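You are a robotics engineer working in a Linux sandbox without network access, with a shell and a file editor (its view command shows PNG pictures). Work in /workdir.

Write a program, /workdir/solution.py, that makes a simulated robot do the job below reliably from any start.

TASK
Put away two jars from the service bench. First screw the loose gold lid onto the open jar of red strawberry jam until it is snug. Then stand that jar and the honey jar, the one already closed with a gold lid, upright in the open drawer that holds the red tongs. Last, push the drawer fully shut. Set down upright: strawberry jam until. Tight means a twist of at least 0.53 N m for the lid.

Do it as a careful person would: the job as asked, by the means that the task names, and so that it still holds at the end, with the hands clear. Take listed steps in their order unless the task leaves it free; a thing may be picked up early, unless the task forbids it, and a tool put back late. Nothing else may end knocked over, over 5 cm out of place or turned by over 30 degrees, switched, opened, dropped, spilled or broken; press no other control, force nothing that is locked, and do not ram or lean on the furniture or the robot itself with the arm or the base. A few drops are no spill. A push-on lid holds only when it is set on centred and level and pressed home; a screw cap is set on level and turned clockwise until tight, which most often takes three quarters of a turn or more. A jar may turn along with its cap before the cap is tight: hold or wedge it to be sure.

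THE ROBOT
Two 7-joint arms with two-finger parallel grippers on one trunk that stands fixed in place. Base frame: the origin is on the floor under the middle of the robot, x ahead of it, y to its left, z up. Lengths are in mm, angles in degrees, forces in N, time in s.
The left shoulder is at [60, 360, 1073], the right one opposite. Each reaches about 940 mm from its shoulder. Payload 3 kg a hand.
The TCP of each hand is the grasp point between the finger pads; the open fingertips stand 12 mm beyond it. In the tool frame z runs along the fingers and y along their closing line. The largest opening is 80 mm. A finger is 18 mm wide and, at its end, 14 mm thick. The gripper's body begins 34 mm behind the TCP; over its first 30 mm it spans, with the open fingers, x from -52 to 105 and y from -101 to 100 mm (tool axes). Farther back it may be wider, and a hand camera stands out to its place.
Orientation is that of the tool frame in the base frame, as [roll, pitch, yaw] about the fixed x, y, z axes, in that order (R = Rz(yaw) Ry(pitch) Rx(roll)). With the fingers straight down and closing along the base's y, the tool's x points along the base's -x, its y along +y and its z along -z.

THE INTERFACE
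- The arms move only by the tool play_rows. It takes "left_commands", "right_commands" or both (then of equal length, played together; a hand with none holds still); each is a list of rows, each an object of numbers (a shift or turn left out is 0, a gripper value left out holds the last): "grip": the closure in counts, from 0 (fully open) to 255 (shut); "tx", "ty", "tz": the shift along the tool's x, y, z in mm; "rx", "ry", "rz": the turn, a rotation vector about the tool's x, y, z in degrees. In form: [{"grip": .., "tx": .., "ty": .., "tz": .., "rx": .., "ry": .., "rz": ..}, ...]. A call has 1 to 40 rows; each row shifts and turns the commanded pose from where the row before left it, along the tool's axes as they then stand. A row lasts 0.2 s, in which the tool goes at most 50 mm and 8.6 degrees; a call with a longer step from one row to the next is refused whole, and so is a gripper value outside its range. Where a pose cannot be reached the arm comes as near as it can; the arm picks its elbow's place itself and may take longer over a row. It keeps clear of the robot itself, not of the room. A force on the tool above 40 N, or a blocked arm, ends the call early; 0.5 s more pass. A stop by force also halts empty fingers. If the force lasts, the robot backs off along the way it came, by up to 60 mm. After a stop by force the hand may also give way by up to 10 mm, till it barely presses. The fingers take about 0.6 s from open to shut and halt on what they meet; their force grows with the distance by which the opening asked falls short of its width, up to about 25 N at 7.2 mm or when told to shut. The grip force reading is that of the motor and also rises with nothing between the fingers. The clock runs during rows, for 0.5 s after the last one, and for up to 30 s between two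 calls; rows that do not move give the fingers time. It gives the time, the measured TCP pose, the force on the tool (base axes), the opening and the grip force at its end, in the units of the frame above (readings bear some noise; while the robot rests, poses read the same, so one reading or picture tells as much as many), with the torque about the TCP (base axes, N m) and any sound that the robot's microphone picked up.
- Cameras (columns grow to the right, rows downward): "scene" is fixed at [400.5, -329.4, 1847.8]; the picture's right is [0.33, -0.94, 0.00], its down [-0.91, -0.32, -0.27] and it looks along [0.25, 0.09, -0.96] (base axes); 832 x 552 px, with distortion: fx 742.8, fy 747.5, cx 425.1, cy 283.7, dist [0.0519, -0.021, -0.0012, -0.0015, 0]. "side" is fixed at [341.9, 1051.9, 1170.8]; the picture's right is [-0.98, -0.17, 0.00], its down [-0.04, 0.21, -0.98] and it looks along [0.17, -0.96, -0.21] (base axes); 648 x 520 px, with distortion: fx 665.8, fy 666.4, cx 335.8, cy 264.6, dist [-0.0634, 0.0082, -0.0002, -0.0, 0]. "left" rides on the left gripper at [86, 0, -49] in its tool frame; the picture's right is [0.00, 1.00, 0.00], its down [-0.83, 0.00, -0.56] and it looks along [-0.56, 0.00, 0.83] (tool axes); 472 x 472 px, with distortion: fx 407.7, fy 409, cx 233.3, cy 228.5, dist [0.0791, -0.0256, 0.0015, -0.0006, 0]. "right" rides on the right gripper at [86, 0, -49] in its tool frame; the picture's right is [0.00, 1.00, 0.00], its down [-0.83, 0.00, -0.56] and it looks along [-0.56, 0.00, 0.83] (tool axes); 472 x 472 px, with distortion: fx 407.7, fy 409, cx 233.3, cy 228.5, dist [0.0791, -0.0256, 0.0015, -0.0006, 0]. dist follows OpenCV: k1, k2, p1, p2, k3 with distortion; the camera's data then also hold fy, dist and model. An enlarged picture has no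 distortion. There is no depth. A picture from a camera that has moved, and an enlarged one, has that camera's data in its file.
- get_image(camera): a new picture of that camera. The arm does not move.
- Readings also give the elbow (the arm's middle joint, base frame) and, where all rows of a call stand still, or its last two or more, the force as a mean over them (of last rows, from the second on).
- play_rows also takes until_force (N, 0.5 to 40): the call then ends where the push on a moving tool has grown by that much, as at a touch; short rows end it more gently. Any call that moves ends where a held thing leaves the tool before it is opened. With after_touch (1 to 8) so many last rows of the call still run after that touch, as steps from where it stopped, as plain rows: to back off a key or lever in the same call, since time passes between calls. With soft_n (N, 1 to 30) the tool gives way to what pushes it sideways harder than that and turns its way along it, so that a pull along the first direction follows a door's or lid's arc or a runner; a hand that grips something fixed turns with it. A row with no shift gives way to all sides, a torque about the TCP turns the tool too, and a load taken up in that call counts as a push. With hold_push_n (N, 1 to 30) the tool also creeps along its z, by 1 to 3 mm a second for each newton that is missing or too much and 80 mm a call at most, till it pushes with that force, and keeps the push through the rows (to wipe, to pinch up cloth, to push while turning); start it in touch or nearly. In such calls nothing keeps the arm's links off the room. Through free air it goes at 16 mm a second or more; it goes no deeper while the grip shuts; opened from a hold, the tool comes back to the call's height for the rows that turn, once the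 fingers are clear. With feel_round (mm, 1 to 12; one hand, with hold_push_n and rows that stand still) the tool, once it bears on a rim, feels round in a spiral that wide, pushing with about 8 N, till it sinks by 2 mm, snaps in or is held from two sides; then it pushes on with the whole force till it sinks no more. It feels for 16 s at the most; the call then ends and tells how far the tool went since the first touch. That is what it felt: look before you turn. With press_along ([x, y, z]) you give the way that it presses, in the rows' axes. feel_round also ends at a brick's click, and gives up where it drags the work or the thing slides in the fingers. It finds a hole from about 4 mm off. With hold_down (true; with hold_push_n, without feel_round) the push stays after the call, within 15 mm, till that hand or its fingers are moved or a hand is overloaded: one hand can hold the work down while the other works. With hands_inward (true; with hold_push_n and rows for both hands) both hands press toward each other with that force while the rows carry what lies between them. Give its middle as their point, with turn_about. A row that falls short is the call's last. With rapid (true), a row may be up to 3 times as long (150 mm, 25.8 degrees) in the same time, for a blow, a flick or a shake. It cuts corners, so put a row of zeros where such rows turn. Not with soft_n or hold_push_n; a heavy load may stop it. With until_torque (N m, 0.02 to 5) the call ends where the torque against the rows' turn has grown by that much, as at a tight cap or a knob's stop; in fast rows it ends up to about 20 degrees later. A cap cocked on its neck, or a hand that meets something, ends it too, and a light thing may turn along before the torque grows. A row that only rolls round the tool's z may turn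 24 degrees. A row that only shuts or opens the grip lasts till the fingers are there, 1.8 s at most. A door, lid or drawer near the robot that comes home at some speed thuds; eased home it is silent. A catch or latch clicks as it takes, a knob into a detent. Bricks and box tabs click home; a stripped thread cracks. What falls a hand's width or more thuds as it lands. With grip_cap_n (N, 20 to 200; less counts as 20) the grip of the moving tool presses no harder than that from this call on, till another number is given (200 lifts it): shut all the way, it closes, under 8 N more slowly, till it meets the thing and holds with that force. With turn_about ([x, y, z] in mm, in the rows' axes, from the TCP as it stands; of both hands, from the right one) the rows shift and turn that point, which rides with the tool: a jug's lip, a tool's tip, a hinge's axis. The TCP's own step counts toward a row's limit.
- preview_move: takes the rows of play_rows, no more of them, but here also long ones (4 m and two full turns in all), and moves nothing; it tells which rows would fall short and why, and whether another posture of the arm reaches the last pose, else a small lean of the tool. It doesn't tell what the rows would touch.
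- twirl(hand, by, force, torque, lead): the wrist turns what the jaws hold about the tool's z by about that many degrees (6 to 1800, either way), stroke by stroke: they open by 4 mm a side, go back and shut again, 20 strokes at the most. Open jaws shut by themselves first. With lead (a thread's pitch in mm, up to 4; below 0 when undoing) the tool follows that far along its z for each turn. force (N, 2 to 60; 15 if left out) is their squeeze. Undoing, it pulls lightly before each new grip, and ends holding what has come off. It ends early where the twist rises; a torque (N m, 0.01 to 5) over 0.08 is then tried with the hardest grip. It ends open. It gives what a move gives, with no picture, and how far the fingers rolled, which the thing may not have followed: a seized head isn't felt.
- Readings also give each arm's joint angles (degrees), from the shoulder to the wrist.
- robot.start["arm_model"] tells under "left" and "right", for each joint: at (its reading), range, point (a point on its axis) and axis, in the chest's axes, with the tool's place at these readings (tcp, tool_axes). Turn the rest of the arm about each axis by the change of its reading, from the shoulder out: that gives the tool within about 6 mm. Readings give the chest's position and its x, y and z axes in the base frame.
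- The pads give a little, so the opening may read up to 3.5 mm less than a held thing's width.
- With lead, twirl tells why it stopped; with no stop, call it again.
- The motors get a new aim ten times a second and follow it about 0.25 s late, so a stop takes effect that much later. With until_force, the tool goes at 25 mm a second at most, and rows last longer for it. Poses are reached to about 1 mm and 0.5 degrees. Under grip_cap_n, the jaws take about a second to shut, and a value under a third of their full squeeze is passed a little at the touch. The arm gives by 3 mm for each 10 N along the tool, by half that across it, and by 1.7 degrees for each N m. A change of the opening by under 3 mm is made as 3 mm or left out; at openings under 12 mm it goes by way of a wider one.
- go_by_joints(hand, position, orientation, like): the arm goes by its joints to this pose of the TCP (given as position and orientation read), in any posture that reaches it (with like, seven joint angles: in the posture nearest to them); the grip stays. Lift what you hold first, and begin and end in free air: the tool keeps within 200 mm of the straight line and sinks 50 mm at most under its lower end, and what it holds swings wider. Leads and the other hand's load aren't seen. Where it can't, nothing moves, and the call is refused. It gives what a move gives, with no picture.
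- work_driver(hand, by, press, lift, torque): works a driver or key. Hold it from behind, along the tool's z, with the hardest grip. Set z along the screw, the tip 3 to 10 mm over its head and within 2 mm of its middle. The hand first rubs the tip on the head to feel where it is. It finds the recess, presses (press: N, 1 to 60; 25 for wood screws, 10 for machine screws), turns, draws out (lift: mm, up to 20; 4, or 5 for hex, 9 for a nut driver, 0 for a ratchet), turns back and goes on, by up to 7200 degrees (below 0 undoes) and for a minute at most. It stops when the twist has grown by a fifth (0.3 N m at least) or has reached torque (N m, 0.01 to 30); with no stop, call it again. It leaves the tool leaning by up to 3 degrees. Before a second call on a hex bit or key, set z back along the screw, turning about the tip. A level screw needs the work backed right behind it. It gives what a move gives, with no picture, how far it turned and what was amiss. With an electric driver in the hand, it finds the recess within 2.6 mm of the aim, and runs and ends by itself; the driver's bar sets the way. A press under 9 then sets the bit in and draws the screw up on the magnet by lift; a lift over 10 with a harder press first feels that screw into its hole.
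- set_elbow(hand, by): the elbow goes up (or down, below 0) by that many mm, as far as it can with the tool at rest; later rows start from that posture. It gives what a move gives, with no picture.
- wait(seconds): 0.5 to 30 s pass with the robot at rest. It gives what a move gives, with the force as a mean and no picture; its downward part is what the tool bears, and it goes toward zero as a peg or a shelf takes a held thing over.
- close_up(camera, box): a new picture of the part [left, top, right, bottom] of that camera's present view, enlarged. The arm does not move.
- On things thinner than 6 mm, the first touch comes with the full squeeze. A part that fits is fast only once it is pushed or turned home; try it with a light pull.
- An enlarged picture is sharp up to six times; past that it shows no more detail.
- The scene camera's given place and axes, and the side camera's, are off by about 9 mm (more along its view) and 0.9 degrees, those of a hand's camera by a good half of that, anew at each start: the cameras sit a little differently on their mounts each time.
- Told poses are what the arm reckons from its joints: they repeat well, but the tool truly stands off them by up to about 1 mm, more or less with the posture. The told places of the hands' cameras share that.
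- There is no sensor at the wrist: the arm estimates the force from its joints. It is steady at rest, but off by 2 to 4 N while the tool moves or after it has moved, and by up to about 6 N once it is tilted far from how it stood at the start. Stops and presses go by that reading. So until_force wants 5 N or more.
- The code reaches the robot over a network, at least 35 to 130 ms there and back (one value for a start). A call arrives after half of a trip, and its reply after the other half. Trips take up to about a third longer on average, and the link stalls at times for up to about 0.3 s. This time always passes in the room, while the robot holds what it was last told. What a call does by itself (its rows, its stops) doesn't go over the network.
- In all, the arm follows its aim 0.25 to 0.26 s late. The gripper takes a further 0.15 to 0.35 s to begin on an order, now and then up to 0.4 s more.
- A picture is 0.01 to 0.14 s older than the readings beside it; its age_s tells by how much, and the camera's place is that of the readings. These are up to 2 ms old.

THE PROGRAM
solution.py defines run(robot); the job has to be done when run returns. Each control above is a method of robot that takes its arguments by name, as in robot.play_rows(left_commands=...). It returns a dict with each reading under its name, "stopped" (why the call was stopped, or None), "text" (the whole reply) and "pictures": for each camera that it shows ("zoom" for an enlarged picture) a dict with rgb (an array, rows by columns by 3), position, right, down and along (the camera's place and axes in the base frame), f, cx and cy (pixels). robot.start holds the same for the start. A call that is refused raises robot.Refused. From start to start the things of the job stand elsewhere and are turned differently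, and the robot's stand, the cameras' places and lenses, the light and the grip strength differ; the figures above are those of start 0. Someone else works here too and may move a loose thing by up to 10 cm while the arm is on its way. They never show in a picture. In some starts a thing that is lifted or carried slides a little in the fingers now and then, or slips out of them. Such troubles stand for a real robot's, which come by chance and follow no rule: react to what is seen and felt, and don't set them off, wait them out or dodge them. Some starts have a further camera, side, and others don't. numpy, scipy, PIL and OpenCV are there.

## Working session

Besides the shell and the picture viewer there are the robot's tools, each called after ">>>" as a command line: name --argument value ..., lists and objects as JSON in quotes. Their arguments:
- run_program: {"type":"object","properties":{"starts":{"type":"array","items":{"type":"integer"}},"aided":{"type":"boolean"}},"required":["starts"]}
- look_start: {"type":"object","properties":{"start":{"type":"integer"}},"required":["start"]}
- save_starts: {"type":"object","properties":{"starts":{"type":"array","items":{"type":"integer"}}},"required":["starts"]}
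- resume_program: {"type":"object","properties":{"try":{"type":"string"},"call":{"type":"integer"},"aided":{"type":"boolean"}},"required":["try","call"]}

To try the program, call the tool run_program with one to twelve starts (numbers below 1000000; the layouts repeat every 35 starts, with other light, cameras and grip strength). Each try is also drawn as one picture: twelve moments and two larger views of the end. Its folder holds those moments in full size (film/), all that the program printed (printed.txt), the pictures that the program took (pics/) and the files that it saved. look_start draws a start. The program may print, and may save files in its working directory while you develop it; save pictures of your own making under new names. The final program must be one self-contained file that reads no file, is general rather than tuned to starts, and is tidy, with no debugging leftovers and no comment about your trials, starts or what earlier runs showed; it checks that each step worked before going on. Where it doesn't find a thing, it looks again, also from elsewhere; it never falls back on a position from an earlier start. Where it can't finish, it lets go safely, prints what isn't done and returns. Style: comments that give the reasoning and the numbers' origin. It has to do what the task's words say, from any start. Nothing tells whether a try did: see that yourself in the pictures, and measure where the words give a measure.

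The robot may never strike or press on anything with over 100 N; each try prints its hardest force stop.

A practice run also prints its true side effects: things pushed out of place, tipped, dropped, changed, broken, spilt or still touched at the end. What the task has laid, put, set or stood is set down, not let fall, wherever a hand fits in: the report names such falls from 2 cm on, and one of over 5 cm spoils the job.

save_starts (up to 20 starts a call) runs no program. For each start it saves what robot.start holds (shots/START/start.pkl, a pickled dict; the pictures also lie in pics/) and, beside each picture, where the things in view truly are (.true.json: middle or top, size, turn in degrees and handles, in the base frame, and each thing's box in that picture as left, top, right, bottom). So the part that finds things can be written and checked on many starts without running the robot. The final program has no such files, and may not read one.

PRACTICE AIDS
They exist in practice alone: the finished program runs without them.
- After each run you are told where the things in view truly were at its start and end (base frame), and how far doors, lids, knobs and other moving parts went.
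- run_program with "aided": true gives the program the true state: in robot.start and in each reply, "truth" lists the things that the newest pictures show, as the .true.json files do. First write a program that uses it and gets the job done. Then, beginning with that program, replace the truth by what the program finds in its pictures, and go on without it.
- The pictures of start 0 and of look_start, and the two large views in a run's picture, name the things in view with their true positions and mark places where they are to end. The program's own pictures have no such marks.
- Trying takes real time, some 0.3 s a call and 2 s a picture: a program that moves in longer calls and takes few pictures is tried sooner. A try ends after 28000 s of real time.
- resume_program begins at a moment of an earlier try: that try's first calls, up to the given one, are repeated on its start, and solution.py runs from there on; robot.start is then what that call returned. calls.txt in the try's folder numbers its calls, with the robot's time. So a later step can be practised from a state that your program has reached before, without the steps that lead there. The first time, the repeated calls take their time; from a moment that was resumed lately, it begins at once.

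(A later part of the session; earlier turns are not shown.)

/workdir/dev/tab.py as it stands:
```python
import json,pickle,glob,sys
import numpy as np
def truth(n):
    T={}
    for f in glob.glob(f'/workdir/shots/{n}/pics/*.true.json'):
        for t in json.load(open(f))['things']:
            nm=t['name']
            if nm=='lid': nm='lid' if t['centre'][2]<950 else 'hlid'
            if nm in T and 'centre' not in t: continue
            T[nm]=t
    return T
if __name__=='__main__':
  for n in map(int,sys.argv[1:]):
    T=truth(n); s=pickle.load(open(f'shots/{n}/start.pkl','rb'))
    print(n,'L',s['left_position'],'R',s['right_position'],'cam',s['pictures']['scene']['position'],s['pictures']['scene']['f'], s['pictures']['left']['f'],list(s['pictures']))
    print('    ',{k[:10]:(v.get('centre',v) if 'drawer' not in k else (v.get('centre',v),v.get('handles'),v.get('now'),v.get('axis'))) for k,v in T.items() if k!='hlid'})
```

```bash
cd /workdir && cat src/e_job.py; cat dev/spy.py dev/build.sh dev/lg.sh dev/show.py
```

```text
# -------------------------------------------------------------------------- the job

SEATED = 111.0          # TCP over the bench when the lid rests on the start of the thread
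MEETING = np.array([540.0, 0.0, 1200.0])    # midway between the arms, clear of the bench
TIGHT = 0.53
TWIST_AIM = 0.8        # N m: TIGHT plus twice the error of the wrists' torque estimates


class Job:
    def __init__(self, robot):
        readings = dict(robot.start)
        self.arms = [Arm(robot, readings, name) for name in ("right", "left")]
        self.bench = Bench(self.arms)
        self.drawer = None
        self.tongs = None
        self.stowed = {}        # jar -> its place on the drawer's floor
        self.steps = [("screw the lid tight", self.close_jam),
                      ("stand the jam jar in the drawer", lambda: self.stow("jam jar")),
                      ("stand the honey jar in the drawer", lambda: self.stow("honey jar")),
                      ("push the drawer shut", self.shut_drawer)]

    def run(self):
        for attempt in range(8):
            try:
                self.clear_hands()
                self.survey(attempt)
                while self.steps:
                    self.steps[0][1]()
                    self.steps.pop(0)
                break
            except Trouble as trouble:
                print(f"Looking again: {trouble}.")
        try:
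            self.clear_hands()
        except Trouble as trouble:
            print(f"Could not draw back: {trouble}.")
        if self.steps:
            print("Not done: " + "; ".join(words for words, _ in self.steps) + ".")

    def clear_hands(self):
        """Put down whatever is held and stand both arms aside."""
        for arm in self.arms:
            if arm.load and arm.read("opening") > 45:
                self.put_down(arm, self.bench.places[arm.load])
            elif arm.read("opening") < 75:
                arm.open()
        # The arm that reaches furthest across leaves first.
        for arm in sorted(self.arms, key=lambda arm: arm.side * arm.position[1], reverse=True):
            arm.park()

    def alone(self, arm):
        for other in self.arms:
            if other is not arm:
                other.park()

    # ---- looking

    def survey(self, attempt):
        """Find the drawer and the things, from a different stand at each attempt."""
        ahead, aside = ((420, 300), (520, 180), (480, 420))[attempt % 3]
        views = []
        for arm in self.arms:
            pictures = []
            for heading in (-35, 0, 35):
                arm.travel(np.array([ahead, -arm.side * aside, 1340.0]), (arm.side * heading, 0, 0))
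                pictures.append(arm.picture())
            if arm.camera_error is None:
                arm.camera_error = mounting_error(pictures, arm.position, arm.axes)[0]
            views += [View(picture, arm.camera_error) for picture in pictures]
            arm.park()
        if self.drawer is None:
            self.measure_drawer(guess_drawer(views))
        self.find_things(views)

    def look_in_drawer(self, arm, drawer):
        # Leaning back by 22 degrees turns the camera's slanted view almost straight down.
        self.alone(arm)
        arm.travel(drawer.point(90, 0, 1130), (drawer.bearing, -22, 0))
        return arm.look()

    def measure_drawer(self, guess):
        if guess is None:
            raise Trouble("the red tongs were not seen")
        arm = min(self.arms, key=lambda arm: apart(arm.shoulder, guess.origin))
        view = self.look_in_drawer(arm, guess)
        drawer = drawer_fit(view, guess)
        if drawer is None:
            raise Trouble("no open drawer was seen round the tongs")
        self.drawer, self.tongs = drawer, tongs_points(view)

    def find_things(self, views):
        drawer, bench = self.drawer, self.bench

        def voted(shape):
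            """Places on the worktop, the one on which most views agree first."""
            seen = []
            for view in views:
                for place, score in sightings(view, shape):
                    depth, left = drawer.local(place)
                    if 0 < depth - drawer.edge < 500 and left < BENCH_END:
                        seen.append((place, score))
            ranked = []
            while seen:
                groups = [[s for s in seen if apart(s[0], place) < 30] for place, _ in seen]
                group = max(groups, key=lambda group: sum(score for _, score in group))
                ranked.append(np.average([p for p, _ in group], 0, [s for _, s in group]))
                seen = [s for s in seen if apart(s[0], ranked[-1]) > 60]
            return ranked

        bench.places = {}
        for name, shape in bench.shapes.items():
            if name in self.stowed:
                continue
            places = voted(shape)
            if not places:
                raise Trouble(f"the {name} was not seen")
            bench.places[name] = places[0]
        bench.spots = [drawer.point(drawer.edge + depth, left, BENCH_Z)
                       for depth in range(48, 190, 20) for left in range(-800, int(BENCH_END) - 55, 20)]

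    def sight(self, arm, name):
        """Look for a thing near its known place, and note where it stands now."""
        known = self.bench.places[name]
        found = [place for place, score in sightings(arm.look(), self.bench.shapes[name])
                 if score > 0.5 and apart(place, known) < 130]
        if not found:
            raise Trouble(f"the {name} is no longer where it was")
        self.bench.places[name] = min(found, key=lambda place: apart(place, known))
        return self.bench.places[name]

    def viewpoint(self, arm, name, angles):
        """A pose from which the hand sees a thing closely, with the fingers above all else."""
        grip = self.bench.grip(name, self.bench.places[name], angles)
        position = grip - 70 * attitude(*angles)[:, 2]
        return arm.drawn_in(at_height(position, 1060 if angles[1] or name == "lid" else 1080), angles)

    def pinpoint(self, arm, name, angles):
        """Sight a thing from opposite sides, so that the camera's errors cancel.  The hand
        is above it, facing the opposite way to `angles`, and ends at `angles`."""
        first = self.sight(arm, name)
        arm.move(self.viewpoint(arm, name, angles), angles)
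        second = self.sight(arm, name)
        if apart(first, second) > 8:
            raise Trouble(f"the {name} has been moved")
        self.bench.places[name] = (first + second) / 2

    # ---- handling

    def take(self, arm, name, angles):
        """Come in along the fingers, from the viewpoint, and grip a thing."""
        shape, place = self.bench.shapes[name], self.bench.places[name]
        if not self.bench.can_grasp(name, arm, place, angles, slack=15):
            raise Trouble(f"the {name} stands awkwardly")
        grip = arm.drawn_in(self.bench.grip(name, place, angles), angles)
        if angles[1]:
            arm.move(grip - 60 * attitude(*angles)[:, 2], step=15)
        if arm.feel(grip):
            raise Trouble(f"the {arm.name} hand met something on its way to the {name}")
        width = arm.close()
        if abs(width - shape.width) > 5:
            raise Trouble(f"the {name} was missed")
        arm.load = name

    def fetch(self, arm, name, angles):
        """Go to a thing, look at it closely and grip it."""
        self.alone(arm)
        before = self.bench.places[name]
        arm.travel(self.viewpoint(arm, name, angles), angles)
        if apart(self.sight(arm, name), before) > 20:
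            arm.move(self.viewpoint(arm, name, angles))
            self.sight(arm, name)
        self.take(arm, name, angles)

    def carry(self, arm, position, angles=None, step=25.0):
        arm.move(position, angles, step)
        arm.check_load()

    def lower(self, arm, position):
        """Lower the load till it stands, expected with the TCP at this position; let go."""
        self.carry(arm, position + 14 * UP, step=20)
        if not arm.feel(position - 8 * UP, step=1.2):
            raise Trouble(f"nothing was felt under the {arm.load}")
        arm.open()
        arm.move(arm.position - 60 * arm.axes[:, 2], step=15, within=8)

    def put_down(self, arm, spot):
        name, angles = arm.load, (arm.bearing_to(spot), *arm.angles[1:])
        grip = self.bench.grip(name, spot, angles)
        height = max(arm.position[2], grip[2] + CARRY)
        self.carry(arm, arm.drawn_in(at_height(arm.position, height), arm.angles), step=10)
        self.carry(arm, arm.drawn_in(at_height(grip, height), angles), angles)
        self.lower(arm, grip)
        self.bench.places[name] = spot

    def make_handy(self, names, arms):
        """Rearrange the bench till one of the arms can work on these things; give that arm."""
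        for _ in range(6):
            plans = [(shifts, arm) for arm in arms
                     if (shifts := self.bench.plan(names, arm)) is not None]
            if not plans:
                break
            shifts, arm = min(plans, key=lambda plan: (len(plan[0]), sum(
                apart(plan[1].shoulder, self.bench.places[name]) for name in names)))
            if not shifts:
                return arm
            name, mover, angles, spot = shifts[0]
            self.fetch(mover, name, angles)
            self.put_down(mover, spot)
        raise Trouble(f"there is no way to get at the {' and '.join(names)}")

    # ---- the lid

    def close_jam(self):
        bench = self.bench
        arm = self.make_handy(["jam jar", "lid"], [a for a in self.arms if self.berth(a) is not None])
        self.set_lid_on(arm)
        self.run_lid_down(arm)
        self.tighten(arm)

    def set_lid_on(self, arm):
        bench = self.bench
        angles = bench.grasps("lid", arm)[0]
        opposite = (*angles[:2], angles[2] + arm.side * (180 if arm.side * angles[2] < 45 else -180))
        self.alone(arm)
        arm.travel(self.viewpoint(arm, "lid", opposite), opposite)
        self.pinpoint(arm, "lid", angles)
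        self.take(arm, "lid", angles)
        self.carry(arm, arm.drawn_in(at_height(arm.position, 1060)), step=15)
        # The clockwise strokes start 75 degrees before the middle of joint 7's range.
        bearing = arm.bearing_to(bench.places["jam jar"])
        angles = (bearing, 0, arm.side * 45 + 90)
        self.carry(arm, self.viewpoint(arm, "jam jar", angles), (bearing, 0, angles[2] - 180))
        self.pinpoint(arm, "jam jar", angles)
        seat = bench.places["jam jar"] + SEATED * UP
        arm.move(seat + 16 * UP, step=12, within=0.7)
        arm.check_load()
        if not arm.feel(seat - 8 * UP, step=1.0):
            raise Trouble("the lid did not meet the jar")
        if arm.position[2] > seat[2] + 3:
            arm.play([{}] * 4, hold_push_n=8, feel_round=5)
        if arm.position[2] > seat[2] + 3:
            raise Trouble("the lid did not go onto the neck")
        del bench.places["lid"], bench.shapes["lid"]
        bench.shapes["jam jar"] = SHUT_JAM
        arm.load = None

    def run_lid_down(self, arm):
        """Turn the lid till it drags the jar along; pressing down makes the jar lag."""
        centre = self.bench.places["jam jar"]
        for stroke in range(3):
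            arm.spin(150, 10, hold_push_n=12)
            self.regrip(arm, centre + (SHUT_JAM.grip + 2) * UP, 150 if stroke < 2 else 90)

    def regrip(self, arm, position, back):
        """Let go of the lid, turn back so many degrees and grip it afresh."""
        arm.open()
        arm.move(position + 6 * UP, within=10)
        arm.spin(-back, 20)
        arm.move(position, within=1.5)
        if abs(arm.close() - SHUT_JAM.width) > 5:
            raise Trouble("the lid was lost from the jar")
        arm.load = "jam jar"

    def tighten(self, arm):
        """Lift the jar by its lid into the other hand, and twist."""
        holder = next(other for other in self.arms if other is not arm)
        self.carry(arm, arm.position + 12 * UP, step=4)
        # The holder comes in level from its own side, its camera underneath.
        level = (holder.side * 90, 89.9, 0)
        hold = MEETING - 70 * UP - [0, holder.side * 6, 0]
        wait = hold - [0, holder.side * 140, 0]
        holder.swing(wait + [0, -holder.side * 100, 70], level, [0, 0, 0, 126, 100, 78, -132])
        self.carry(arm, arm.drawn_in(at_height(arm.position, MEETING[2])))
        self.carry(arm, MEETING, (arm.bearing_to(MEETING), 0, arm.side * 45 + 45))
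        holder.move(wait)
        holder.move(hold, step=12)
        if abs(holder.close() - 2 * JAR_RADIUS) > 6:
            raise Trouble("the jar did not come along with its lid")

        def torque():
            return (arm.read("wrist_torque")[2] - holder.read("wrist_torque")[2]) / 2

        # The glass may turn in the holder till it wedges, so a pause in the rise is no end.
        slack, twist = torque(), 0.0
        for step in range(1, 61):
            arm.spin(3, 1.5)
            twist = max(twist, torque() - slack)
            if twist > TWIST_AIM:
                break
            if step % 20 == 0:
                self.regrip(arm, MEETING, 60)
        print("twist", round(twist, 2), step)
        holder.open()
        holder.move(wait, step=20)
        holder.move(wait + [0, -holder.side * 100, 70])
        holder.park()
        if twist < TIGHT + 0.1:
            raise Trouble("the lid did not come tight")

    # ---- the drawer

    def berth(self, arm):
        """The roomiest place on the drawer's floor that the arm reaches, or None."""
        drawer, rated = self.drawer, []
        for depth in range(70, int(drawer.edge) - 100, 4):
            for left in range(-140, 141, 10):
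                place = drawer.point(depth, left, FLOOR_Z)
                room = min(depth - WALL_DEPTH, np.linalg.norm(self.tongs[:, :2] - place[:2], axis=1).min())
                # The open fingers need 62 mm beside the jar, and the other jar's lid 31.
                if (room > JAR_RADIUS + 8 and arm.stretch(place + 100 * UP) < EASY_STRETCH
                        and all(apart(place, other) > 115 for other in self.stowed.values())):
                    rated.append((min(room, JAR_RADIUS + 18) - apart(place, arm.shoulder) / 100, tuple(place)))
        return np.array(max(rated)[1]) if rated else None

    def stow(self, name):
        bench, drawer = self.bench, self.drawer
        arm = next((arm for arm in self.arms if arm.load == name), None)
        if arm is None:
            arm = self.make_handy([name], [a for a in self.arms if self.berth(a) is not None])
            self.fetch(arm, name, bench.grasps(name, arm)[0])
            self.carry(arm, arm.position + CARRY * UP, step=8)
        shape, place = bench.shapes[name], self.berth(arm)
        grip = place + shape.grip * UP
        # The camera faces the robot: on the other side it would hit the worktop.
        bearing = arm.bearing_to(place)
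        angles = (bearing, 0, drawer.bearing - bearing)
        self.carry(arm, at_height(place, arm.position[2]), angles)
        self.lower(arm, grip)
        self.stowed[name] = place
        del bench.places[name]
        arm.move(arm.position + 30 * UP)
        found, score = lid_fit(arm.look(), shape._replace(top=FLOOR_Z + shape.top - BENCH_Z), place, 20)
        print("stowed", apart(found, place), score)
        arm.rise()

    def shut_drawer(self):
        drawer = self.drawer
        arm = min(self.arms, key=lambda arm: apart(arm.shoulder, drawer.origin))
        self.alone(arm)
        left = np.clip(drawer.local(arm.shoulder)[1], -40, 40)
        touch = HANDLE_DEPTH - 17
        home = touch + drawer.edge + OVERHANG
        first, last = (drawer.bearing, 0, 0), (drawer.bearing, 28, 0)
        arm.travel(drawer.point(touch - 20, left, 800), first)
        arm.close()
        arm.move(drawer.point(touch - 20, left, HANDLE_Z), (drawer.bearing, 12, 0), step=20)
        arm.go(drawer.point(touch + 100, left, HANDLE_Z), last, step=6, until_force=33)
        arm.go(drawer.point(home - 15, left, HANDLE_Z), last, step=6, until_force=33)
        arm.go(drawer.point(home + 20, left, HANDLE_Z), last, step=1, until_force=22)
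        short = home - drawer.local(arm.position)[0]
        print("short", short)
        arm.move(drawer.point(home - 120, left, HANDLE_Z + 10), step=15)
        arm.open()
        if short > 12:
            raise Trouble("the drawer did not go home")


def run(robot):
    Job(robot).run()
# ---- development shim: logs calls and stores pictures with the truth
import pickle, sys
SHOTS=[]; LOGF=open('log.txt','w'); MEM={}
_print=print
def log(*a): _print(*a,file=LOGF,flush=True)
def print(*a): log('>>',*a); _print(*a)
def remember(T):
    hon=[np.array(t['centre']) for t in T if t['name']=='honey jar' and 'centre' in t]
    for t in T:
        if t['name'].startswith('strawberry') and 'size' in t: MEM['jam']=t
        if t['name']=='honey jar' and 'size' in t: MEM['honey']=t
        if t['name'].startswith('second') and 'axis' in t: MEM['drawer']=t
    for t in T:
        if t['name']=='lid' and 'size' in t and not('honey' in MEM and np.linalg.norm(np.subtract(t['centre'],MEM['honey']['centre']))<50): MEM['lid']=t
LAST={}
def tr(o):
    out=[]
    for t in o.get('truth') or []:
        if t['name'][:3] in('str','lid','hon') and 'yaw' in t:
            k=t['name'][:3]
            if k=='lid' and 'honey' in MEM and np.linalg.norm(np.subtract(t['centre'],MEM['honey']['centre']))<50: continue
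            v=([int(v) for v in t['centre']],int(t['yaw']),t['tilt'])
            if LAST.get(k)!=v: LAST[k]=v; out.append(f'{k}{v[0]}y{v[1]}t{v[2]}')
    return ' '.join(out)
class Spy:
    def __init__(s,r): s.r=r; s.start=r.start; s.Refused=r.Refused; remember(r.start.get('truth') or []); s.last=dict(r.start)
    def __getattr__(s,n):
        f=getattr(s.r,n)
        def g(**k):
            o=f(**k); fr=sys._getframe(1); st=[]
            while fr and fr.f_code.co_name not in('run','_run'): st.append(fr.f_code.co_name); fr=fr.f_back
            st='<'.join(x for x in st if x not in('play','go','<listcomp>','<genexpr>'))
            remember(o.get('truth') or [])
            if 'left_position' in o: s.last=o
            if n in('get_image','close_up'):
                h=k['camera']; p=dict(list(o['pictures'].values())[0])
                SHOTS.append(dict(tag=st,cam=h,pic=p,truth=o.get('truth'),mem=dict(MEM),state={a:b for a,b in s.last.items() if a.startswith(('left','right','time'))}))
                tt=[(t['name'][:3],[int(v) for v in t['centre']],t['yaw'],t['tilt']) for t in (o.get('truth') or []) if t['name'][:3] in('str','lid','hon') and 'yaw' in t]
                log('  PIC',len(SHOTS)-1,h,st.replace('picture<','').replace('look<',''),tr(o))
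            elif 'left_position' in o:
                h='left' if 'left_commands' in k or k.get('hand')=='left' else 'right'
                snd=[l for l in o['text'].split('\n') if any(w in l for w in('sound','heard','thud','click','crack','short'))]
                log(f"  {o['time_s']:6.1f} {h[0]} {st}",o[h+'_position'],o[h+'_orientation'],'F',o[h+'_wrist_force'],'Tz',o[h+'_wrist_torque'][2],'op',o[h+'_opening'],o[h+'_grip_force'],'q',[int(v) for v in o[h+'_joint angles']],('STOP '+o['stopped'].split('):')[-1][:110]) if o['stopped'] else '',*snd,tr(o) if h=='right' or 1 else '')
            return o
        return g
_run=run
def run(robot):
    try: _run(Spy(robot))
    finally: pickle.dump(SHOTS,open('shots.pkl','wb'))
#!/bin/sh
cd /workdir
cat src/a_head.py src/b_vision.py src/c_arm.py src/d_bench.py src/e_job.py > solution.py
[ "$1" = final ] || cat dev/spy.py >> solution.py
python3 -m py_compile solution.py && rm -rf __pycache__
#!/bin/sh
# compact log: lg.sh run pattern
grep -E "$2" /workdir/runs/$1/log.txt | sed -E 's/<close_jam|<<lambda>|<stow//g; s/, /,/g' | cut -c1-${3:-190}
import sys,pickle,cv2,numpy as np
sys.path.insert(0,'/workdir/dev')
from montage import mont
def shots(run): return pickle.load(open(f'/workdir/runs/{run}/shots.pkl','rb'))
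if __name__=='__main__':
    ims=[]
    cols=int(sys.argv[1]); sc=float(sys.argv[2])
    for a in sys.argv[3:]:
        run,idx=a.split(':'); S=shots(run)
        ids=range(len(S)) if idx=='*' else [int(i) for i in idx.split(',')]
        for i in ids:
            if i>=len(S): continue
            im=S[i]['pic']['rgb'][:,:,::-1].copy(); cv2.putText(im,f'{run[4:]}:{i}',(5,20),0,.7,(0,255,255),2); ims.append(im)
    cv2.imwrite('/workdir/dev/a.png',mont(ims,cols,sc))
```

```bash
cd /workdir && cat dev/xlib.py | head -120; cat dev/plan.py; cat dev/lay.py; ls runs/009_start7
```

```text
import numpy as np, pickle, cv2
from scipy.spatial.transform import Rotation as Rot
def down(yaw=0,tilt=0,roll=0):
    return (Rot.from_euler('z',yaw,degrees=True)*Rot.from_euler('y',180-tilt,degrees=True)*Rot.from_euler('z',roll,degrees=True)).as_matrix()
class B:
    def __init__(s,robot): s.r=robot; s.s=robot.start; s.shots=[]; s.truth=robot.start.get('truth')
    def call(s,name,**k):
        o=getattr(s.r,name)(**k)
        if 'left_position' in o: s.s=o
        return o
    def pose(s,h): return np.array(s.s[h+'_position']),Rot.from_euler('xyz',s.s[h+'_orientation'],degrees=True).as_matrix()
    def rows(s,h,P,R=None,step=40,rs=8):
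        p,r=s.pose(h); R=r if R is None else R; P=np.array(P,float)
        w=Rot.from_matrix(r.T@R).as_rotvec(degrees=True)
        n=int(max(1,np.ceil(np.linalg.norm(P-p)/step),np.ceil(np.linalg.norm(w)/rs)))
        out=[]
        for i in range(n):
            ri=r@Rot.from_rotvec(w*i/n,degrees=True).as_matrix(); t=ri.T@(P-p)/n
            out.append(dict(tx=t[0],ty=t[1],tz=t[2],rx=w[0]/n,ry=w[1]/n,rz=w[2]/n))
        return [{k:float(v) for k,v in x.items()} for x in out]
    def play(s,h,rows,**k):
        for i in range(0,len(rows),40):
            o=s.call('play_rows',**{h+'_commands':rows[i:i+40]},**k)
            if o['stopped']: print('STOP',o['stopped']); break
        return o
    def move(s,h,P,R=None,step=40,**k):
        o=s.play(h,s.rows(h,P,R,step),**k); s.show(h,'move '+str(np.round(P,1))); return o
    def grip(s,h,g,**k):
        o=s.play(h,[{'grip':g}],**k); s.show(h,f'grip {g}'); return o
    def show(s,h,t=''):
        o=s.s; print(t,'| t',o['time_s'],o[h+'_position'],o[h+'_orientation'],'F',o[h+'_wrist_force'],'T',o[h+'_wrist_torque'],'open',o[h+'_opening'],o[h+'_grip_force'],'q',o[h+'_joint angles'])
    def pic(s,c,tag=''):
        o=s.call('get_image',camera=c); p=o['pictures'][c]; s.shots.append(dict(tag=tag,cam=c,pic=p,state={k:v for k,v in o.items() if k!='pictures'}))
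        pickle.dump(s.shots,open('shots.pkl','wb')); s.truth=o.get('truth'); return p
def find(tr,name,low=False):
    for t in tr['things'] if isinstance(tr,dict) else tr:
        if t['name'].startswith(name) and 'centre' in t and (not low or t['centre'][2]<950): return np.array(t['centre'])
def rodr(a,t):
    K=np.array([[0,-a[2],a[1]],[a[2],0,-a[0]],[-a[1],a[0],0]]); return np.eye(3)+np.sin(t)*K+(1-np.cos(t))*K@K
class Kin:
    def __init__(s,start,h):
        m=start['arm_model'][h]; c=np.array(start['chest position'])
        s.at=np.array(m['at']); s.lo,s.hi=np.array(m['range']).T; s.pt=np.array(m['point'])+c; s.ax=np.array(m['axis']); s.ax/=np.linalg.norm(s.ax,axis=1)[:,None]
        s.tcp=np.array(m['tcp'])+c; s.R=Rot.from_matrix(np.array(m['tool_axes']).T).as_matrix()
    def fk(s,q):
        R=np.eye(3); t=np.zeros(3); P=[];A=[]
        for p,a,d in zip(s.pt,s.ax,np.radians(q-s.at)):
            P.append(R@p+t); A.append(R@a); r=rodr(a,d); t=t+R@(p-r@p); R=R@r
        return R@s.tcp+t,R@s.R,np.array(P),np.array(A)
    def ik(s,P,R,q,n=60,m=6,pull=0.05):
        q=np.array(q,float); mid=(s.lo+s.hi)/2; half=(s.hi-s.lo)/2
        for i in range(n):
            p,r,Ps,A=s.fk(q); e=np.r_[(P-p)/300,Rot.from_matrix(R@r.T).as_rotvec()]
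            J=np.r_[np.cross(A,p-Ps).T/300,A.T]; Ji=J.T@np.linalg.inv(J@J.T+0.002*np.eye(6))
            d=Ji@e
            if i<n-12:
                u=(q-mid)/half; d+=(np.eye(7)-np.linalg.pinv(J)@J)@(-pull*10*u**5/np.radians(half)*2)
            d*=min(1,0.3/(np.abs(d).max()+1e-9)); q=np.clip(q+np.degrees(d),s.lo+m,s.hi-m)
        p,r,Ps,A=s.fk(q); return q,np.linalg.norm(P-p)+300*Rot.from_matrix(R@r.T).magnitude(),Ps
import sys,pickle,time; sys.path.insert(0,'/workdir/dev')
for f in('a_head','b_vision','c_arm','d_bench'): exec(open(f'/workdir/src/{f}.py').read())
from lay import layout
class Rb: pass
rb=Rb(); rb.start=pickle.load(open('shots/1/start.pkl','rb'))
rng=np.random.default_rng(int(sys.argv[1])); jit=float(sys.argv[2]); bad=0; N=0
for n in range(35):
    T,f,o,b,loc=layout(n); D=Drawer(o,b,197); arms=[Arm(rb,dict(rb.start),h) for h in('right','left')]; B=Bench(arms)
    lid=f('lid'); lid=at_height(lid['centre'],900) if lid else {0:D.point(291,-74,900),22:D.point(291,-250,900),31:D.point(291,-100,900)}[n]
    B.places={'lid':lid,'jam jar':at_height(f('straw')['centre'],900),'honey jar':at_height(f('honey')['centre'],900)}
    if jit:
        for _ in range(100):
            k=list(B.places)[rng.integers(3)]; p=B.places[k]+unit(rng.uniform(0,360))*rng.uniform(30,jit); d,l=D.local(p)
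            if 232<d<500 and l<228 and min(apart(p,B.places[o]) for o in B.others(k))>80: B.places[k]=p; break
    B.spots=[D.point(197+d,l,900) for d in range(48,190,20) for l in range(-800,210,20)]
    t=time.time(); out=[]
    def reach(a): return min(a.stretch(D.point(82,l,714)) for l in(-110,110))<EASY_STRETCH
    ok=True
    for names in(['jam jar','lid'],['honey jar']):
        P=[(B.plan(names,a),a) for a in arms if reach(a)]; P=[p for p in P if p[0] is not None]
        if not P: ok=False; out.append('FAIL '+names[0]+str({k:np.int32(D.local(v))-[197,0] for k,v in B.places.items()})); break
        sh,a=min(P,key=lambda p:len(p[0])); out.append('U='+a.name[0])
        for s in sh: N+=1; out.append(f'{s.name[:3]}:{s.arm.name[0]}{s.angles[1]}>{apart(s.spot,B.places[s.name]):.0f}'); B.places[s.name]=s.spot
        for k in names: del B.places[k]
    bad+=not ok
    if not ok or len(out)>4 or (not jit and len(out)>3): print(n,*out,'' if ok else 'BAD',f'{time.time()-t:.1f}s')
print('bad',bad,'shifts',N)
import sys; sys.path.insert(0,'/workdir/dev')
from tab import truth
import numpy as np
def layout(n):
    T=truth(n); f=lambda k:next((v for a,v in T.items() if a.startswith(k) and 'centre' in v),None)
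    d=f('second'); ax=-np.array(d['axis']); b=np.degrees(np.arctan2(ax[1],ax[0])); lf=np.array([-ax[1],ax[0],0])
    o=np.array(d['handles'][0])+39*ax; o[2]=0; e=o+197*ax
    loc=lambda t:(int((np.array(t['centre'])-e)@ax),int((np.array(t['centre'])-e)@lf))
    return T,f,o,b,loc
if __name__=='__main__':
  print(list(truth(1)))
  for n in range(35):
    try: T,f,o,b,loc=layout(n)
    except Exception as e: print(n,'?',e); continue
    s=f'{n:2d} o {o[:2].astype(int)} b {b:.0f}'
    for k in('lid','straw','honey','toast r','toaster','sandw','bread','tongs'):
        t=f(k); s+=f' {k[:7]} '+(str(loc(t)).replace(' ','') if t else '-')
    print(s)
  for k,v in truth(1).items(): print(k,v.get('centre'),v.get('size'),v.get('yaw'))
calls.txt
film
film.png
log.txt
pics
printed.txt
shots.pkl
solution.py
```

View /workdir/start0/pics/000_scene.png

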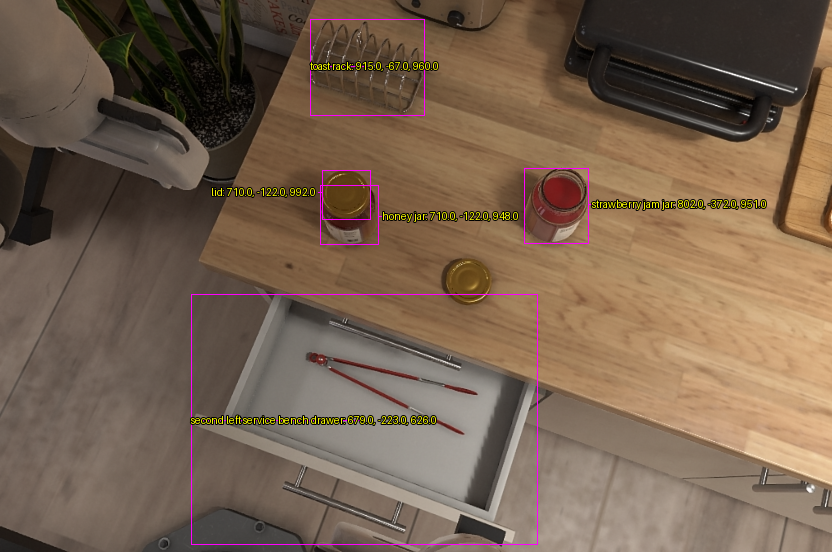

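```bash
cd /workdir && python3 dev/lay.py; for r in 009_start7 009_start13 009_start9 009_start4; do echo == $r; dev/lg.sh $r 'shut_drawer' 230 | head -12; done
```

```text
['strawberry jam jar', 'honey jar', 'second left service bench drawer', 'hlid', 'lid', 'toast rack']
 0 o [ 389 -223] b -0 lid - straw (216,-149) honey (124,101) toast r (329,156) toaster - sandw - bread - tongs -
 1 o [389  77] b -0 lid (29,-137) straw (104,-276) honey (126,108) toast r (264,93) toaster - sandw - bread - tongs -
 2 o [339 227] b -0 lid (94,-260) straw (192,-459) honey (291,-223) toast r - toaster - sandw - bread - tongs -
 3 o [389  77] b -0 lid (94,-87) straw (227,-226) honey (55,0) toast r (329,143) toaster - sandw (413,-357) bread - tongs -
 4 o [ 541 -361] b -45 lid (93,-74) straw (183,-79) honey (202,216) toast r - toaster - sandw - bread - tongs -
 5 o [389  77] b -0 lid (54,-137) straw (277,-178) honey (99,128) toast r (289,93) toaster - sandw - bread - tongs -
 6 o [439 -73] b -0 lid (94,-50) straw (305,-91) honey (58,194) toast r - toaster - sandw - bread - tongs -
 7 o [289  77] b -0 lid (37,-137) straw (249,-281) honey (55,-46) toast r (272,93) toaster (439,123) sandw - bread - tongs -
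 8 o [389  77] b -0 lid (149,-137) straw (165,-431) honey (82,220) toast r (384,93) toaster - sandw - bread - tongs -
 9 o [389 277] b -0 lid (94,-280) straw (83,-510) honey (263,-177) toast r - toaster - sandw - bread - tongs -
10 o [389 177] b -0 lid (94,-255) straw (46,-469) honey (92,43) toast r - toaster - sandw - bread - tongs -
11 o [389  77] b -0 lid (94,-33) straw (193,-366) honey (266,60) toast r (329,197) toaster - sandw - bread - tongs -
12 o [389  77] b -0 lid (94,-304) straw (235,-565) honey (51,68) toast r (329,-74) toaster - sandw - bread - tongs -
13 o [339 127] b -0 lid (94,-33) straw (282,-25) honey (210,158) toast r (329,197) toaster - sandw - bread - tongs -
14 o [489 177] b -0 lid (94,-277) straw (221,-522) honey (105,147) toast r - toaster - sandw - bread - tongs -
15 o [389  77] b -0 lid (94,-311) straw (280,-305) honey (101,54) toast r - toaster - sandw - bread - tongs -
16 o [389 -23] b -0 lid (94,-241) straw (123,-144) honey (42,146) toast r (329,-11) toaster - sandw - bread - tongs -
17 o [439  27] b -0 lid (94,-39) straw (243,-226) honey (80,173) toast r (329,191) toaster - sandw - bread - tongs -
18 o [389  77] b -0 lid (94,-177) straw (136,-411) honey (224,-68) toast r (329,53) toaster - sandw - bread - tongs -
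19 o [439 -73] b -0 lid (94,-38) straw (270,-158) honey (125,138) toast r - toaster - sandw - bread - tongs -
20 o [389 -23] b -0 lid (94,-224) straw (218,-147) honey (169,177) toast r - toaster - sandw - bread - tongs -
21 o [389  77] b -0 lid (94,-301) straw (109,-576) honey (172,-205) toast r (329,-71) toaster - sandw - bread - tongs -
22 o [ 539 -173] b -0 lid - straw (199,-386) honey (175,-137) toast r - toaster - sandw - bread - tongs -
23 o [389  77] b -0 lid (94,-184) straw (311,-293) honey (35,170) toast r (329,46) toaster - sandw - bread - tongs -
24 o [389  77] b -0 lid (94,-10) straw (307,-41) honey (214,79) toast r - toaster - sandw - bread - tongs -
25 o [489 -23] b -0 lid (94,-75) straw (299,-257) honey (114,34) toast r - toaster - sandw - bread - tongs -
26 o [489 -23] b -0 lid (49,-137) straw (197,-109) honey (63,153) toast r - toaster - sandw - bread - tongs -
27 o [389 -23] b -0 lid (94,-209) straw (151,-105) honey (56,138) toast r - toaster - sandw - bread - tongs -
28 o [389  77] b -0 lid (94,-37) straw (200,-179) honey (180,222) toast r (329,193) toaster - sandw - bread - tongs -
29 o [389  77] b -0 lid (94,-178) straw (254,-248) honey (118,81) toast r (329,52) toaster - sandw - bread - tongs -
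30 o [361 117] b 45 lid (93,-101) straw (47,-399) honey (202,178) toast r (330,129) toaster (440,122) sandw - bread - tongs -
31 o [439  27] b -0 lid - straw (285,-266) honey (183,186) toast r - toaster - sandw - bread - tongs -
32 o [439  27] b -0 lid (94,-93) straw (75,-268) honey (64,38) toast r (329,137) toaster - sandw - bread - tongs -
33 o [439  77] b -0 lid (94,-34) straw (188,-361) honey (107,222) toast r (329,196) toaster - sandw - bread - tongs -
34 o [489  77] b -0 lid (94,-211) straw (191,-271) honey (126,205) toast r - toaster - sandw - bread - tongs -
strawberry jam jar [690.0, -199.0, 951.0] [72.0, 72.0, 103.0] -80.0
honey jar [712.0, 185.0, 948.0] [70.0, 70.0, 96.0] -131.0
second left service bench drawer [679.0, 77.0, 626.0] None None
hlid [712.0, 185.0, 992.0] [60.0, 59.0, 14.0] -131.0
lid [615.0, -60.0, 907.0] [61.0, 61.0, 14.0] -90.0
toast rack [850.0, 170.0, 960.0] [150.0, 76.0, 120.0] -90.0
== 009_start7
   248.2 l swing<travel<shut_drawer [213.5,121.3,1199.9] [180.0,0.2,-179.7] F [0.8,0.3,-0.2] Tz 0.03 op 80.1 0.0 q [55,-50,1,142,0,87,56]  
   252.2 l move<travel<shut_drawer [211.8,121.7,800.4] [179.9,0.1,179.9] F [0.4,-0.7,-0.7] Tz 0.06 op 80.1 0.1 q [-60,-4,130,173,39,5,30]  
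   253.6 l close<shut_drawer [211.7,121.9,800.3] [-179.9,-0.2,179.9] F [0.1,0.7,-0.4] Tz 0.0 op 0.0 21.1 q [-61,-4,131,172,40,5,29]  
   255.4 l move<shut_drawer [213.2,121.5,707.6] [179.9,6.8,-180.0] F [0.3,-0.2,-1.4] Tz -0.01 op 0.0 21.5 q [-61,-39,147,152,119,15,-28]  left hand out of reach,approached as far as the arm can: row 6 (row 6: the arm would meet th
   256.1 l move<shut_drawer [213.5,121.7,707.9] [179.9,6.8,-180.0] F [0.4,-0.1,-1.6] Tz -0.01 op 0.0 20.9 q [-62,-39,147,152,119,15,-28]  left hand out of reach,approached as far as the arm can: row 1 (row 1: the arm would meet th
   256.9 l move<shut_drawer [213.5,121.6,707.9] [179.9,6.8,-180.0] F [0.4,-0.1,-1.5] Tz -0.01 op 0.0 20.8 q [-62,-39,147,152,119,15,-28]  left hand out of reach,approached as far as the arm can: row 1 (row 1: the arm would meet th
   282.0 l swing<travel<shut_drawer [213.3,121.0,1200.5] [-179.8,0.1,180.0] F [-0.5,1.9,0.1] Tz 0.0 op 80.1 0.1 q [55,-50,1,142,1,87,56]  
   286.3 l move<travel<shut_drawer [213.2,123.7,799.2] [179.5,0.0,-179.8] F [-0.8,2.9,1.3] Tz 0.02 op 80.1 0.0 q [-62,-4,131,173,38,5,31]  
   287.9 l close<shut_drawer [213.2,123.4,799.3] [179.7,-0.2,-179.9] F [0.5,1.0,0.5] Tz 0.17 op 0.0 20.3 q [-62,-4,132,172,39,5,30]  
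   289.7 l move<shut_drawer [213.3,122.5,707.6] [179.8,7.1,-179.8] F [-1.8,0.6,1.7] Tz 0.03 op 0.0 20.3 q [-63,-39,148,152,120,14,-29]  left hand out of reach,approached as far as the arm can: row 6 (row 6: the arm would meet the 
   290.4 l move<shut_drawer [213.4,122.6,707.8] [179.8,7.0,-179.9] F [-1.7,0.5,1.6] Tz 0.03 op 0.0 19.8 q [-63,-39,148,152,119,14,-29]  left hand out of reach,approached as far as the arm can: row 1 (row 1: the arm would meet the 
   291.2 l move<shut_drawer [213.3,122.5,707.9] [179.8,7.0,-179.9] F [-1.7,0.6,1.6] Tz 0.04 op 0.0 20.5 q [-63,-39,148,152,119,14,-29]  left hand out of reach,approached as far as the arm can: row 1 (row 1: the arm would meet the 
== 009_start13
   261.2 l swing<travel<shut_drawer [263.7,163.1,1199.9] [-179.9,0.0,179.8] F [0.9,0.4,0.3] Tz 0.05 op 80.0 0.0 q [42,-50,1,142,0,88,42]  
   265.3 l move<travel<shut_drawer [264.6,163.4,800.5] [179.9,-0.1,180.0] F [0.1,0.4,1.4] Tz 0.05 op 80.0 0.1 q [-74,-4,130,172,39,5,17]  
   266.9 l close<shut_drawer [264.0,163.7,799.9] [-180.0,-0.1,179.6] F [1.0,-0.1,0.7] Tz -0.01 op 0.0 27.7 q [-76,-4,132,172,41,5,15]  
   268.7 l move<shut_drawer [264.3,163.0,706.6] [-180.0,7.1,179.7] F [-0.3,-0.2,0.8] Tz 0.08 op 0.0 28.1 q [-75,-39,147,152,124,16,-47]  left hand out of reach,approached as far as the arm can: row 6 (row 6: the arm would meet the
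   269.5 l move<shut_drawer [264.3,163.0,706.8] [-179.9,7.1,179.7] F [-0.2,-0.1,0.9] Tz 0.09 op 0.0 28.0 q [-75,-39,147,152,124,16,-47]  left hand out of reach,approached as far as the arm can: row 1 (row 1: the arm would meet the
   270.3 l move<shut_drawer [264.3,162.9,706.8] [-179.9,7.1,179.7] F [-0.2,-0.1,0.9] Tz 0.08 op 0.0 28.0 q [-75,-39,147,152,124,16,-47]  left hand out of reach,approached as far as the arm can: row 1 (row 1: the arm would meet the
   296.8 l swing<travel<shut_drawer [264.3,163.0,1199.5] [179.9,-0.1,179.8] F [0.5,-0.3,0.4] Tz 0.05 op 79.6 0.1 q [42,-50,1,142,0,88,42]  
   300.8 l move<travel<shut_drawer [264.0,162.5,800.3] [-179.9,0.2,179.9] F [0.6,-0.1,-0.3] Tz 0.14 op 79.6 0.0 q [-76,-4,132,172,39,5,16]  
   302.4 l close<shut_drawer [264.0,162.6,800.4] [-179.9,0.2,179.9] F [0.5,0.0,-0.3] Tz 0.14 op 0.0 27.8 q [-76,-4,132,172,39,5,16]  
   304.2 l move<shut_drawer [263.4,162.8,706.3] [-179.8,7.2,179.5] F [-0.8,0.5,1.0] Tz 0.09 op 0.0 28.2 q [-75,-39,147,152,124,16,-47]  left hand out of reach,approached as far as the arm can: row 6 (row 6: the arm would meet the 
   305.0 l move<shut_drawer [263.8,163.1,706.5] [-179.9,7.2,179.5] F [-0.6,0.8,1.1] Tz 0.05 op 0.0 28.0 q [-75,-39,147,152,124,16,-47]  left hand out of reach,approached as far as the arm can: row 1 (row 1: the arm would meet the 
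   305.7 l move<shut_drawer [263.8,163.0,706.6] [-179.9,7.2,179.5] F [-0.6,0.8,1.1] Tz 0.05 op 0.0 28.3 q [-75,-39,147,152,124,16,-47]  left hand out of reach,approached as far as the arm can: row 1 (row 1: the arm would meet the 
== 009_start9
   268.4 l swing<travel<shut_drawer [309.7,314.7,1200.0] [-180.0,0.0,179.9] F [-2.3,2.1,-0.5] Tz 0.07 op 79.6 0.0 q [9,-56,0,145,0,91,9]  
   271.5 l move<travel<shut_drawer [310.2,314.3,910.5] [-180.0,0.0,179.9] F [-0.5,0.0,0.1] Tz 0.08 op 79.6 0.2 q [-46,-94,78,173,79,95,-39]  left hand out of reach,approached as far as the arm can: row 10 (row 10: the arm would me
   272.3 l move<travel<shut_drawer [310.2,313.8,910.5] [-179.9,0.0,179.9] F [-0.5,0.0,0.2] Tz 0.08 op 79.6 0.1 q [-46,-94,78,173,79,95,-39]  left hand out of reach,approached as far as the arm can: row 1 (row 1: the arm would meet
   273.1 l move<travel<shut_drawer [310.2,313.8,910.5] [-179.9,0.0,179.9] F [-0.4,0.0,0.2] Tz 0.08 op 79.6 0.0 q [-46,-94,78,173,79,95,-39]  left hand out of reach,approached as far as the arm can: row 1 (row 1: the arm would meet
   295.8 l swing<travel<shut_drawer [310.3,314.5,1200.0] [-180.0,0.0,179.9] F [-1.5,1.3,-1.0] Tz 0.1 op 79.6 0.0 q [10,-56,0,145,0,91,10]  
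   299.2 l move<travel<shut_drawer [310.5,313.4,910.7] [-179.9,0.1,179.9] F [-0.5,2.1,0.5] Tz 0.2 op 79.6 0.2 q [-45,-94,78,173,79,95,-39]  left hand out of reach,approached as far as the arm can: row 10 (row 10: the arm would mee
   300.0 l move<travel<shut_drawer [310.4,313.2,910.6] [-179.9,0.1,179.9] F [-0.5,2.0,0.4] Tz 0.21 op 79.6 0.0 q [-45,-94,78,173,79,95,-39]  left hand out of reach,approached as far as the arm can: row 1 (row 1: the arm would meet
   300.8 l move<travel<shut_drawer [310.4,313.2,910.7] [-179.9,0.1,179.9] F [-0.5,2.1,0.4] Tz 0.21 op 79.6 0.1 q [-45,-94,78,173,79,95,-39]  left hand out of reach,approached as far as the arm can: row 1 (row 1: the arm would meet
   327.1 l swing<travel<shut_drawer [309.5,313.8,1199.4] [179.8,0.1,-179.9] F [-1.6,1.7,0.3] Tz 0.21 op 79.6 0.1 q [9,-56,0,145,0,91,10]  
   330.6 l move<travel<shut_drawer [310.1,313.5,911.5] [-179.8,-0.1,180.0] F [0.2,2.1,2.1] Tz 0.16 op 79.6 0.0 q [-46,-93,78,173,78,95,-39]  left hand out of reach,approached as far as the arm can: row 9 (row 9: the arm would meet
   331.4 l move<travel<shut_drawer [309.8,313.5,910.7] [-179.8,-0.1,180.0] F [-2.1,0.5,1.0] Tz 0.16 op 79.6 0.1 q [-46,-94,78,173,79,96,-39]  left hand out of reach,approached as far as the arm can: row 1 (row 1: the arm would mee
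   332.2 l move<travel<shut_drawer [309.9,313.5,910.7] [-179.8,-0.1,180.0] F [-2.1,0.4,1.0] Tz 0.15 op 79.6 0.0 q [-46,-94,78,173,79,96,-39]  left hand out of reach,approached as far as the arm can: row 1 (row 1: the arm would mee
== 009_start4
   246.6 r swing<travel<shut_drawer [460.2,-338.3,1200.1] [179.9,0.0,134.9] F [1.1,-0.3,-0.3] Tz -0.08 op 80.0 0.0 q [2,-28,0,128,0,80,47]  
   249.7 r move<travel<shut_drawer [460.1,-338.5,799.7] [179.9,-0.2,134.9] F [1.3,0.3,0.3] Tz 0.16 op 80.0 0.1 q [1,12,1,155,0,12,48]  
   251.3 r close<shut_drawer [460.1,-338.4,799.9] [179.9,-0.1,134.9] F [1.1,0.4,0.3] Tz 0.14 op 0.0 24.4 q [1,12,1,155,0,12,48]  
   253.8 r move<shut_drawer [460.8,-338.0,645.2] [-179.6,11.9,135.3] F [1.5,-0.4,0.9] Tz -0.18 op 0.0 25.3 q [24,47,-14,145,0,-18,59]  
   259.5 r shut_drawer [545.0,-422.2,644.5] [179.7,27.9,134.9] F [-2.2,3.0,-3.9] Tz -0.01 op 0.0 25.4 q [29,59,-25,134,6,-24,57]  str[631,-536,661]y-61t0 hon[716,-453,658]y-119t0 lid[631,-536,710]y-175t0
   265.5 r shut_drawer [634.6,-512.1,646.3] [179.6,28.0,134.8] F [0.9,1.3,-1.0] Tz -0.11 op 0.0 24.8 q [12,61,-24,116,-1,-15,51]  heard: click str[730,-635,661]y-61t0 hon[815,-552,658]y-119t0 lid[730,-635,710]y-175t0
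   270.8 r shut_drawer [644.0,-521.0,643.2] [-179.5,27.6,135.4] F [0.5,0.3,-1.0] Tz 0.0 op 0.0 25.3 q [11,62,-23,114,-2,-13,50] STOP  the force on the tool changed by as much as was asked; the commanded pose now lies on the row's 
   273.3 r move<shut_drawer [559.7,-436.7,654.8] [179.7,28.1,135.1] F [1.2,-0.9,-0.6] Tz -0.05 op 0.0 25.4 q [26,57,-25,133,6,-23,54]  
   274.9 r open<shut_drawer [559.6,-436.8,654.7] [179.7,28.1,135.1] F [1.2,-0.8,-0.6] Tz -0.06 op 80.0 0.1 q [26,57,-25,133,6,-23,54]  
```

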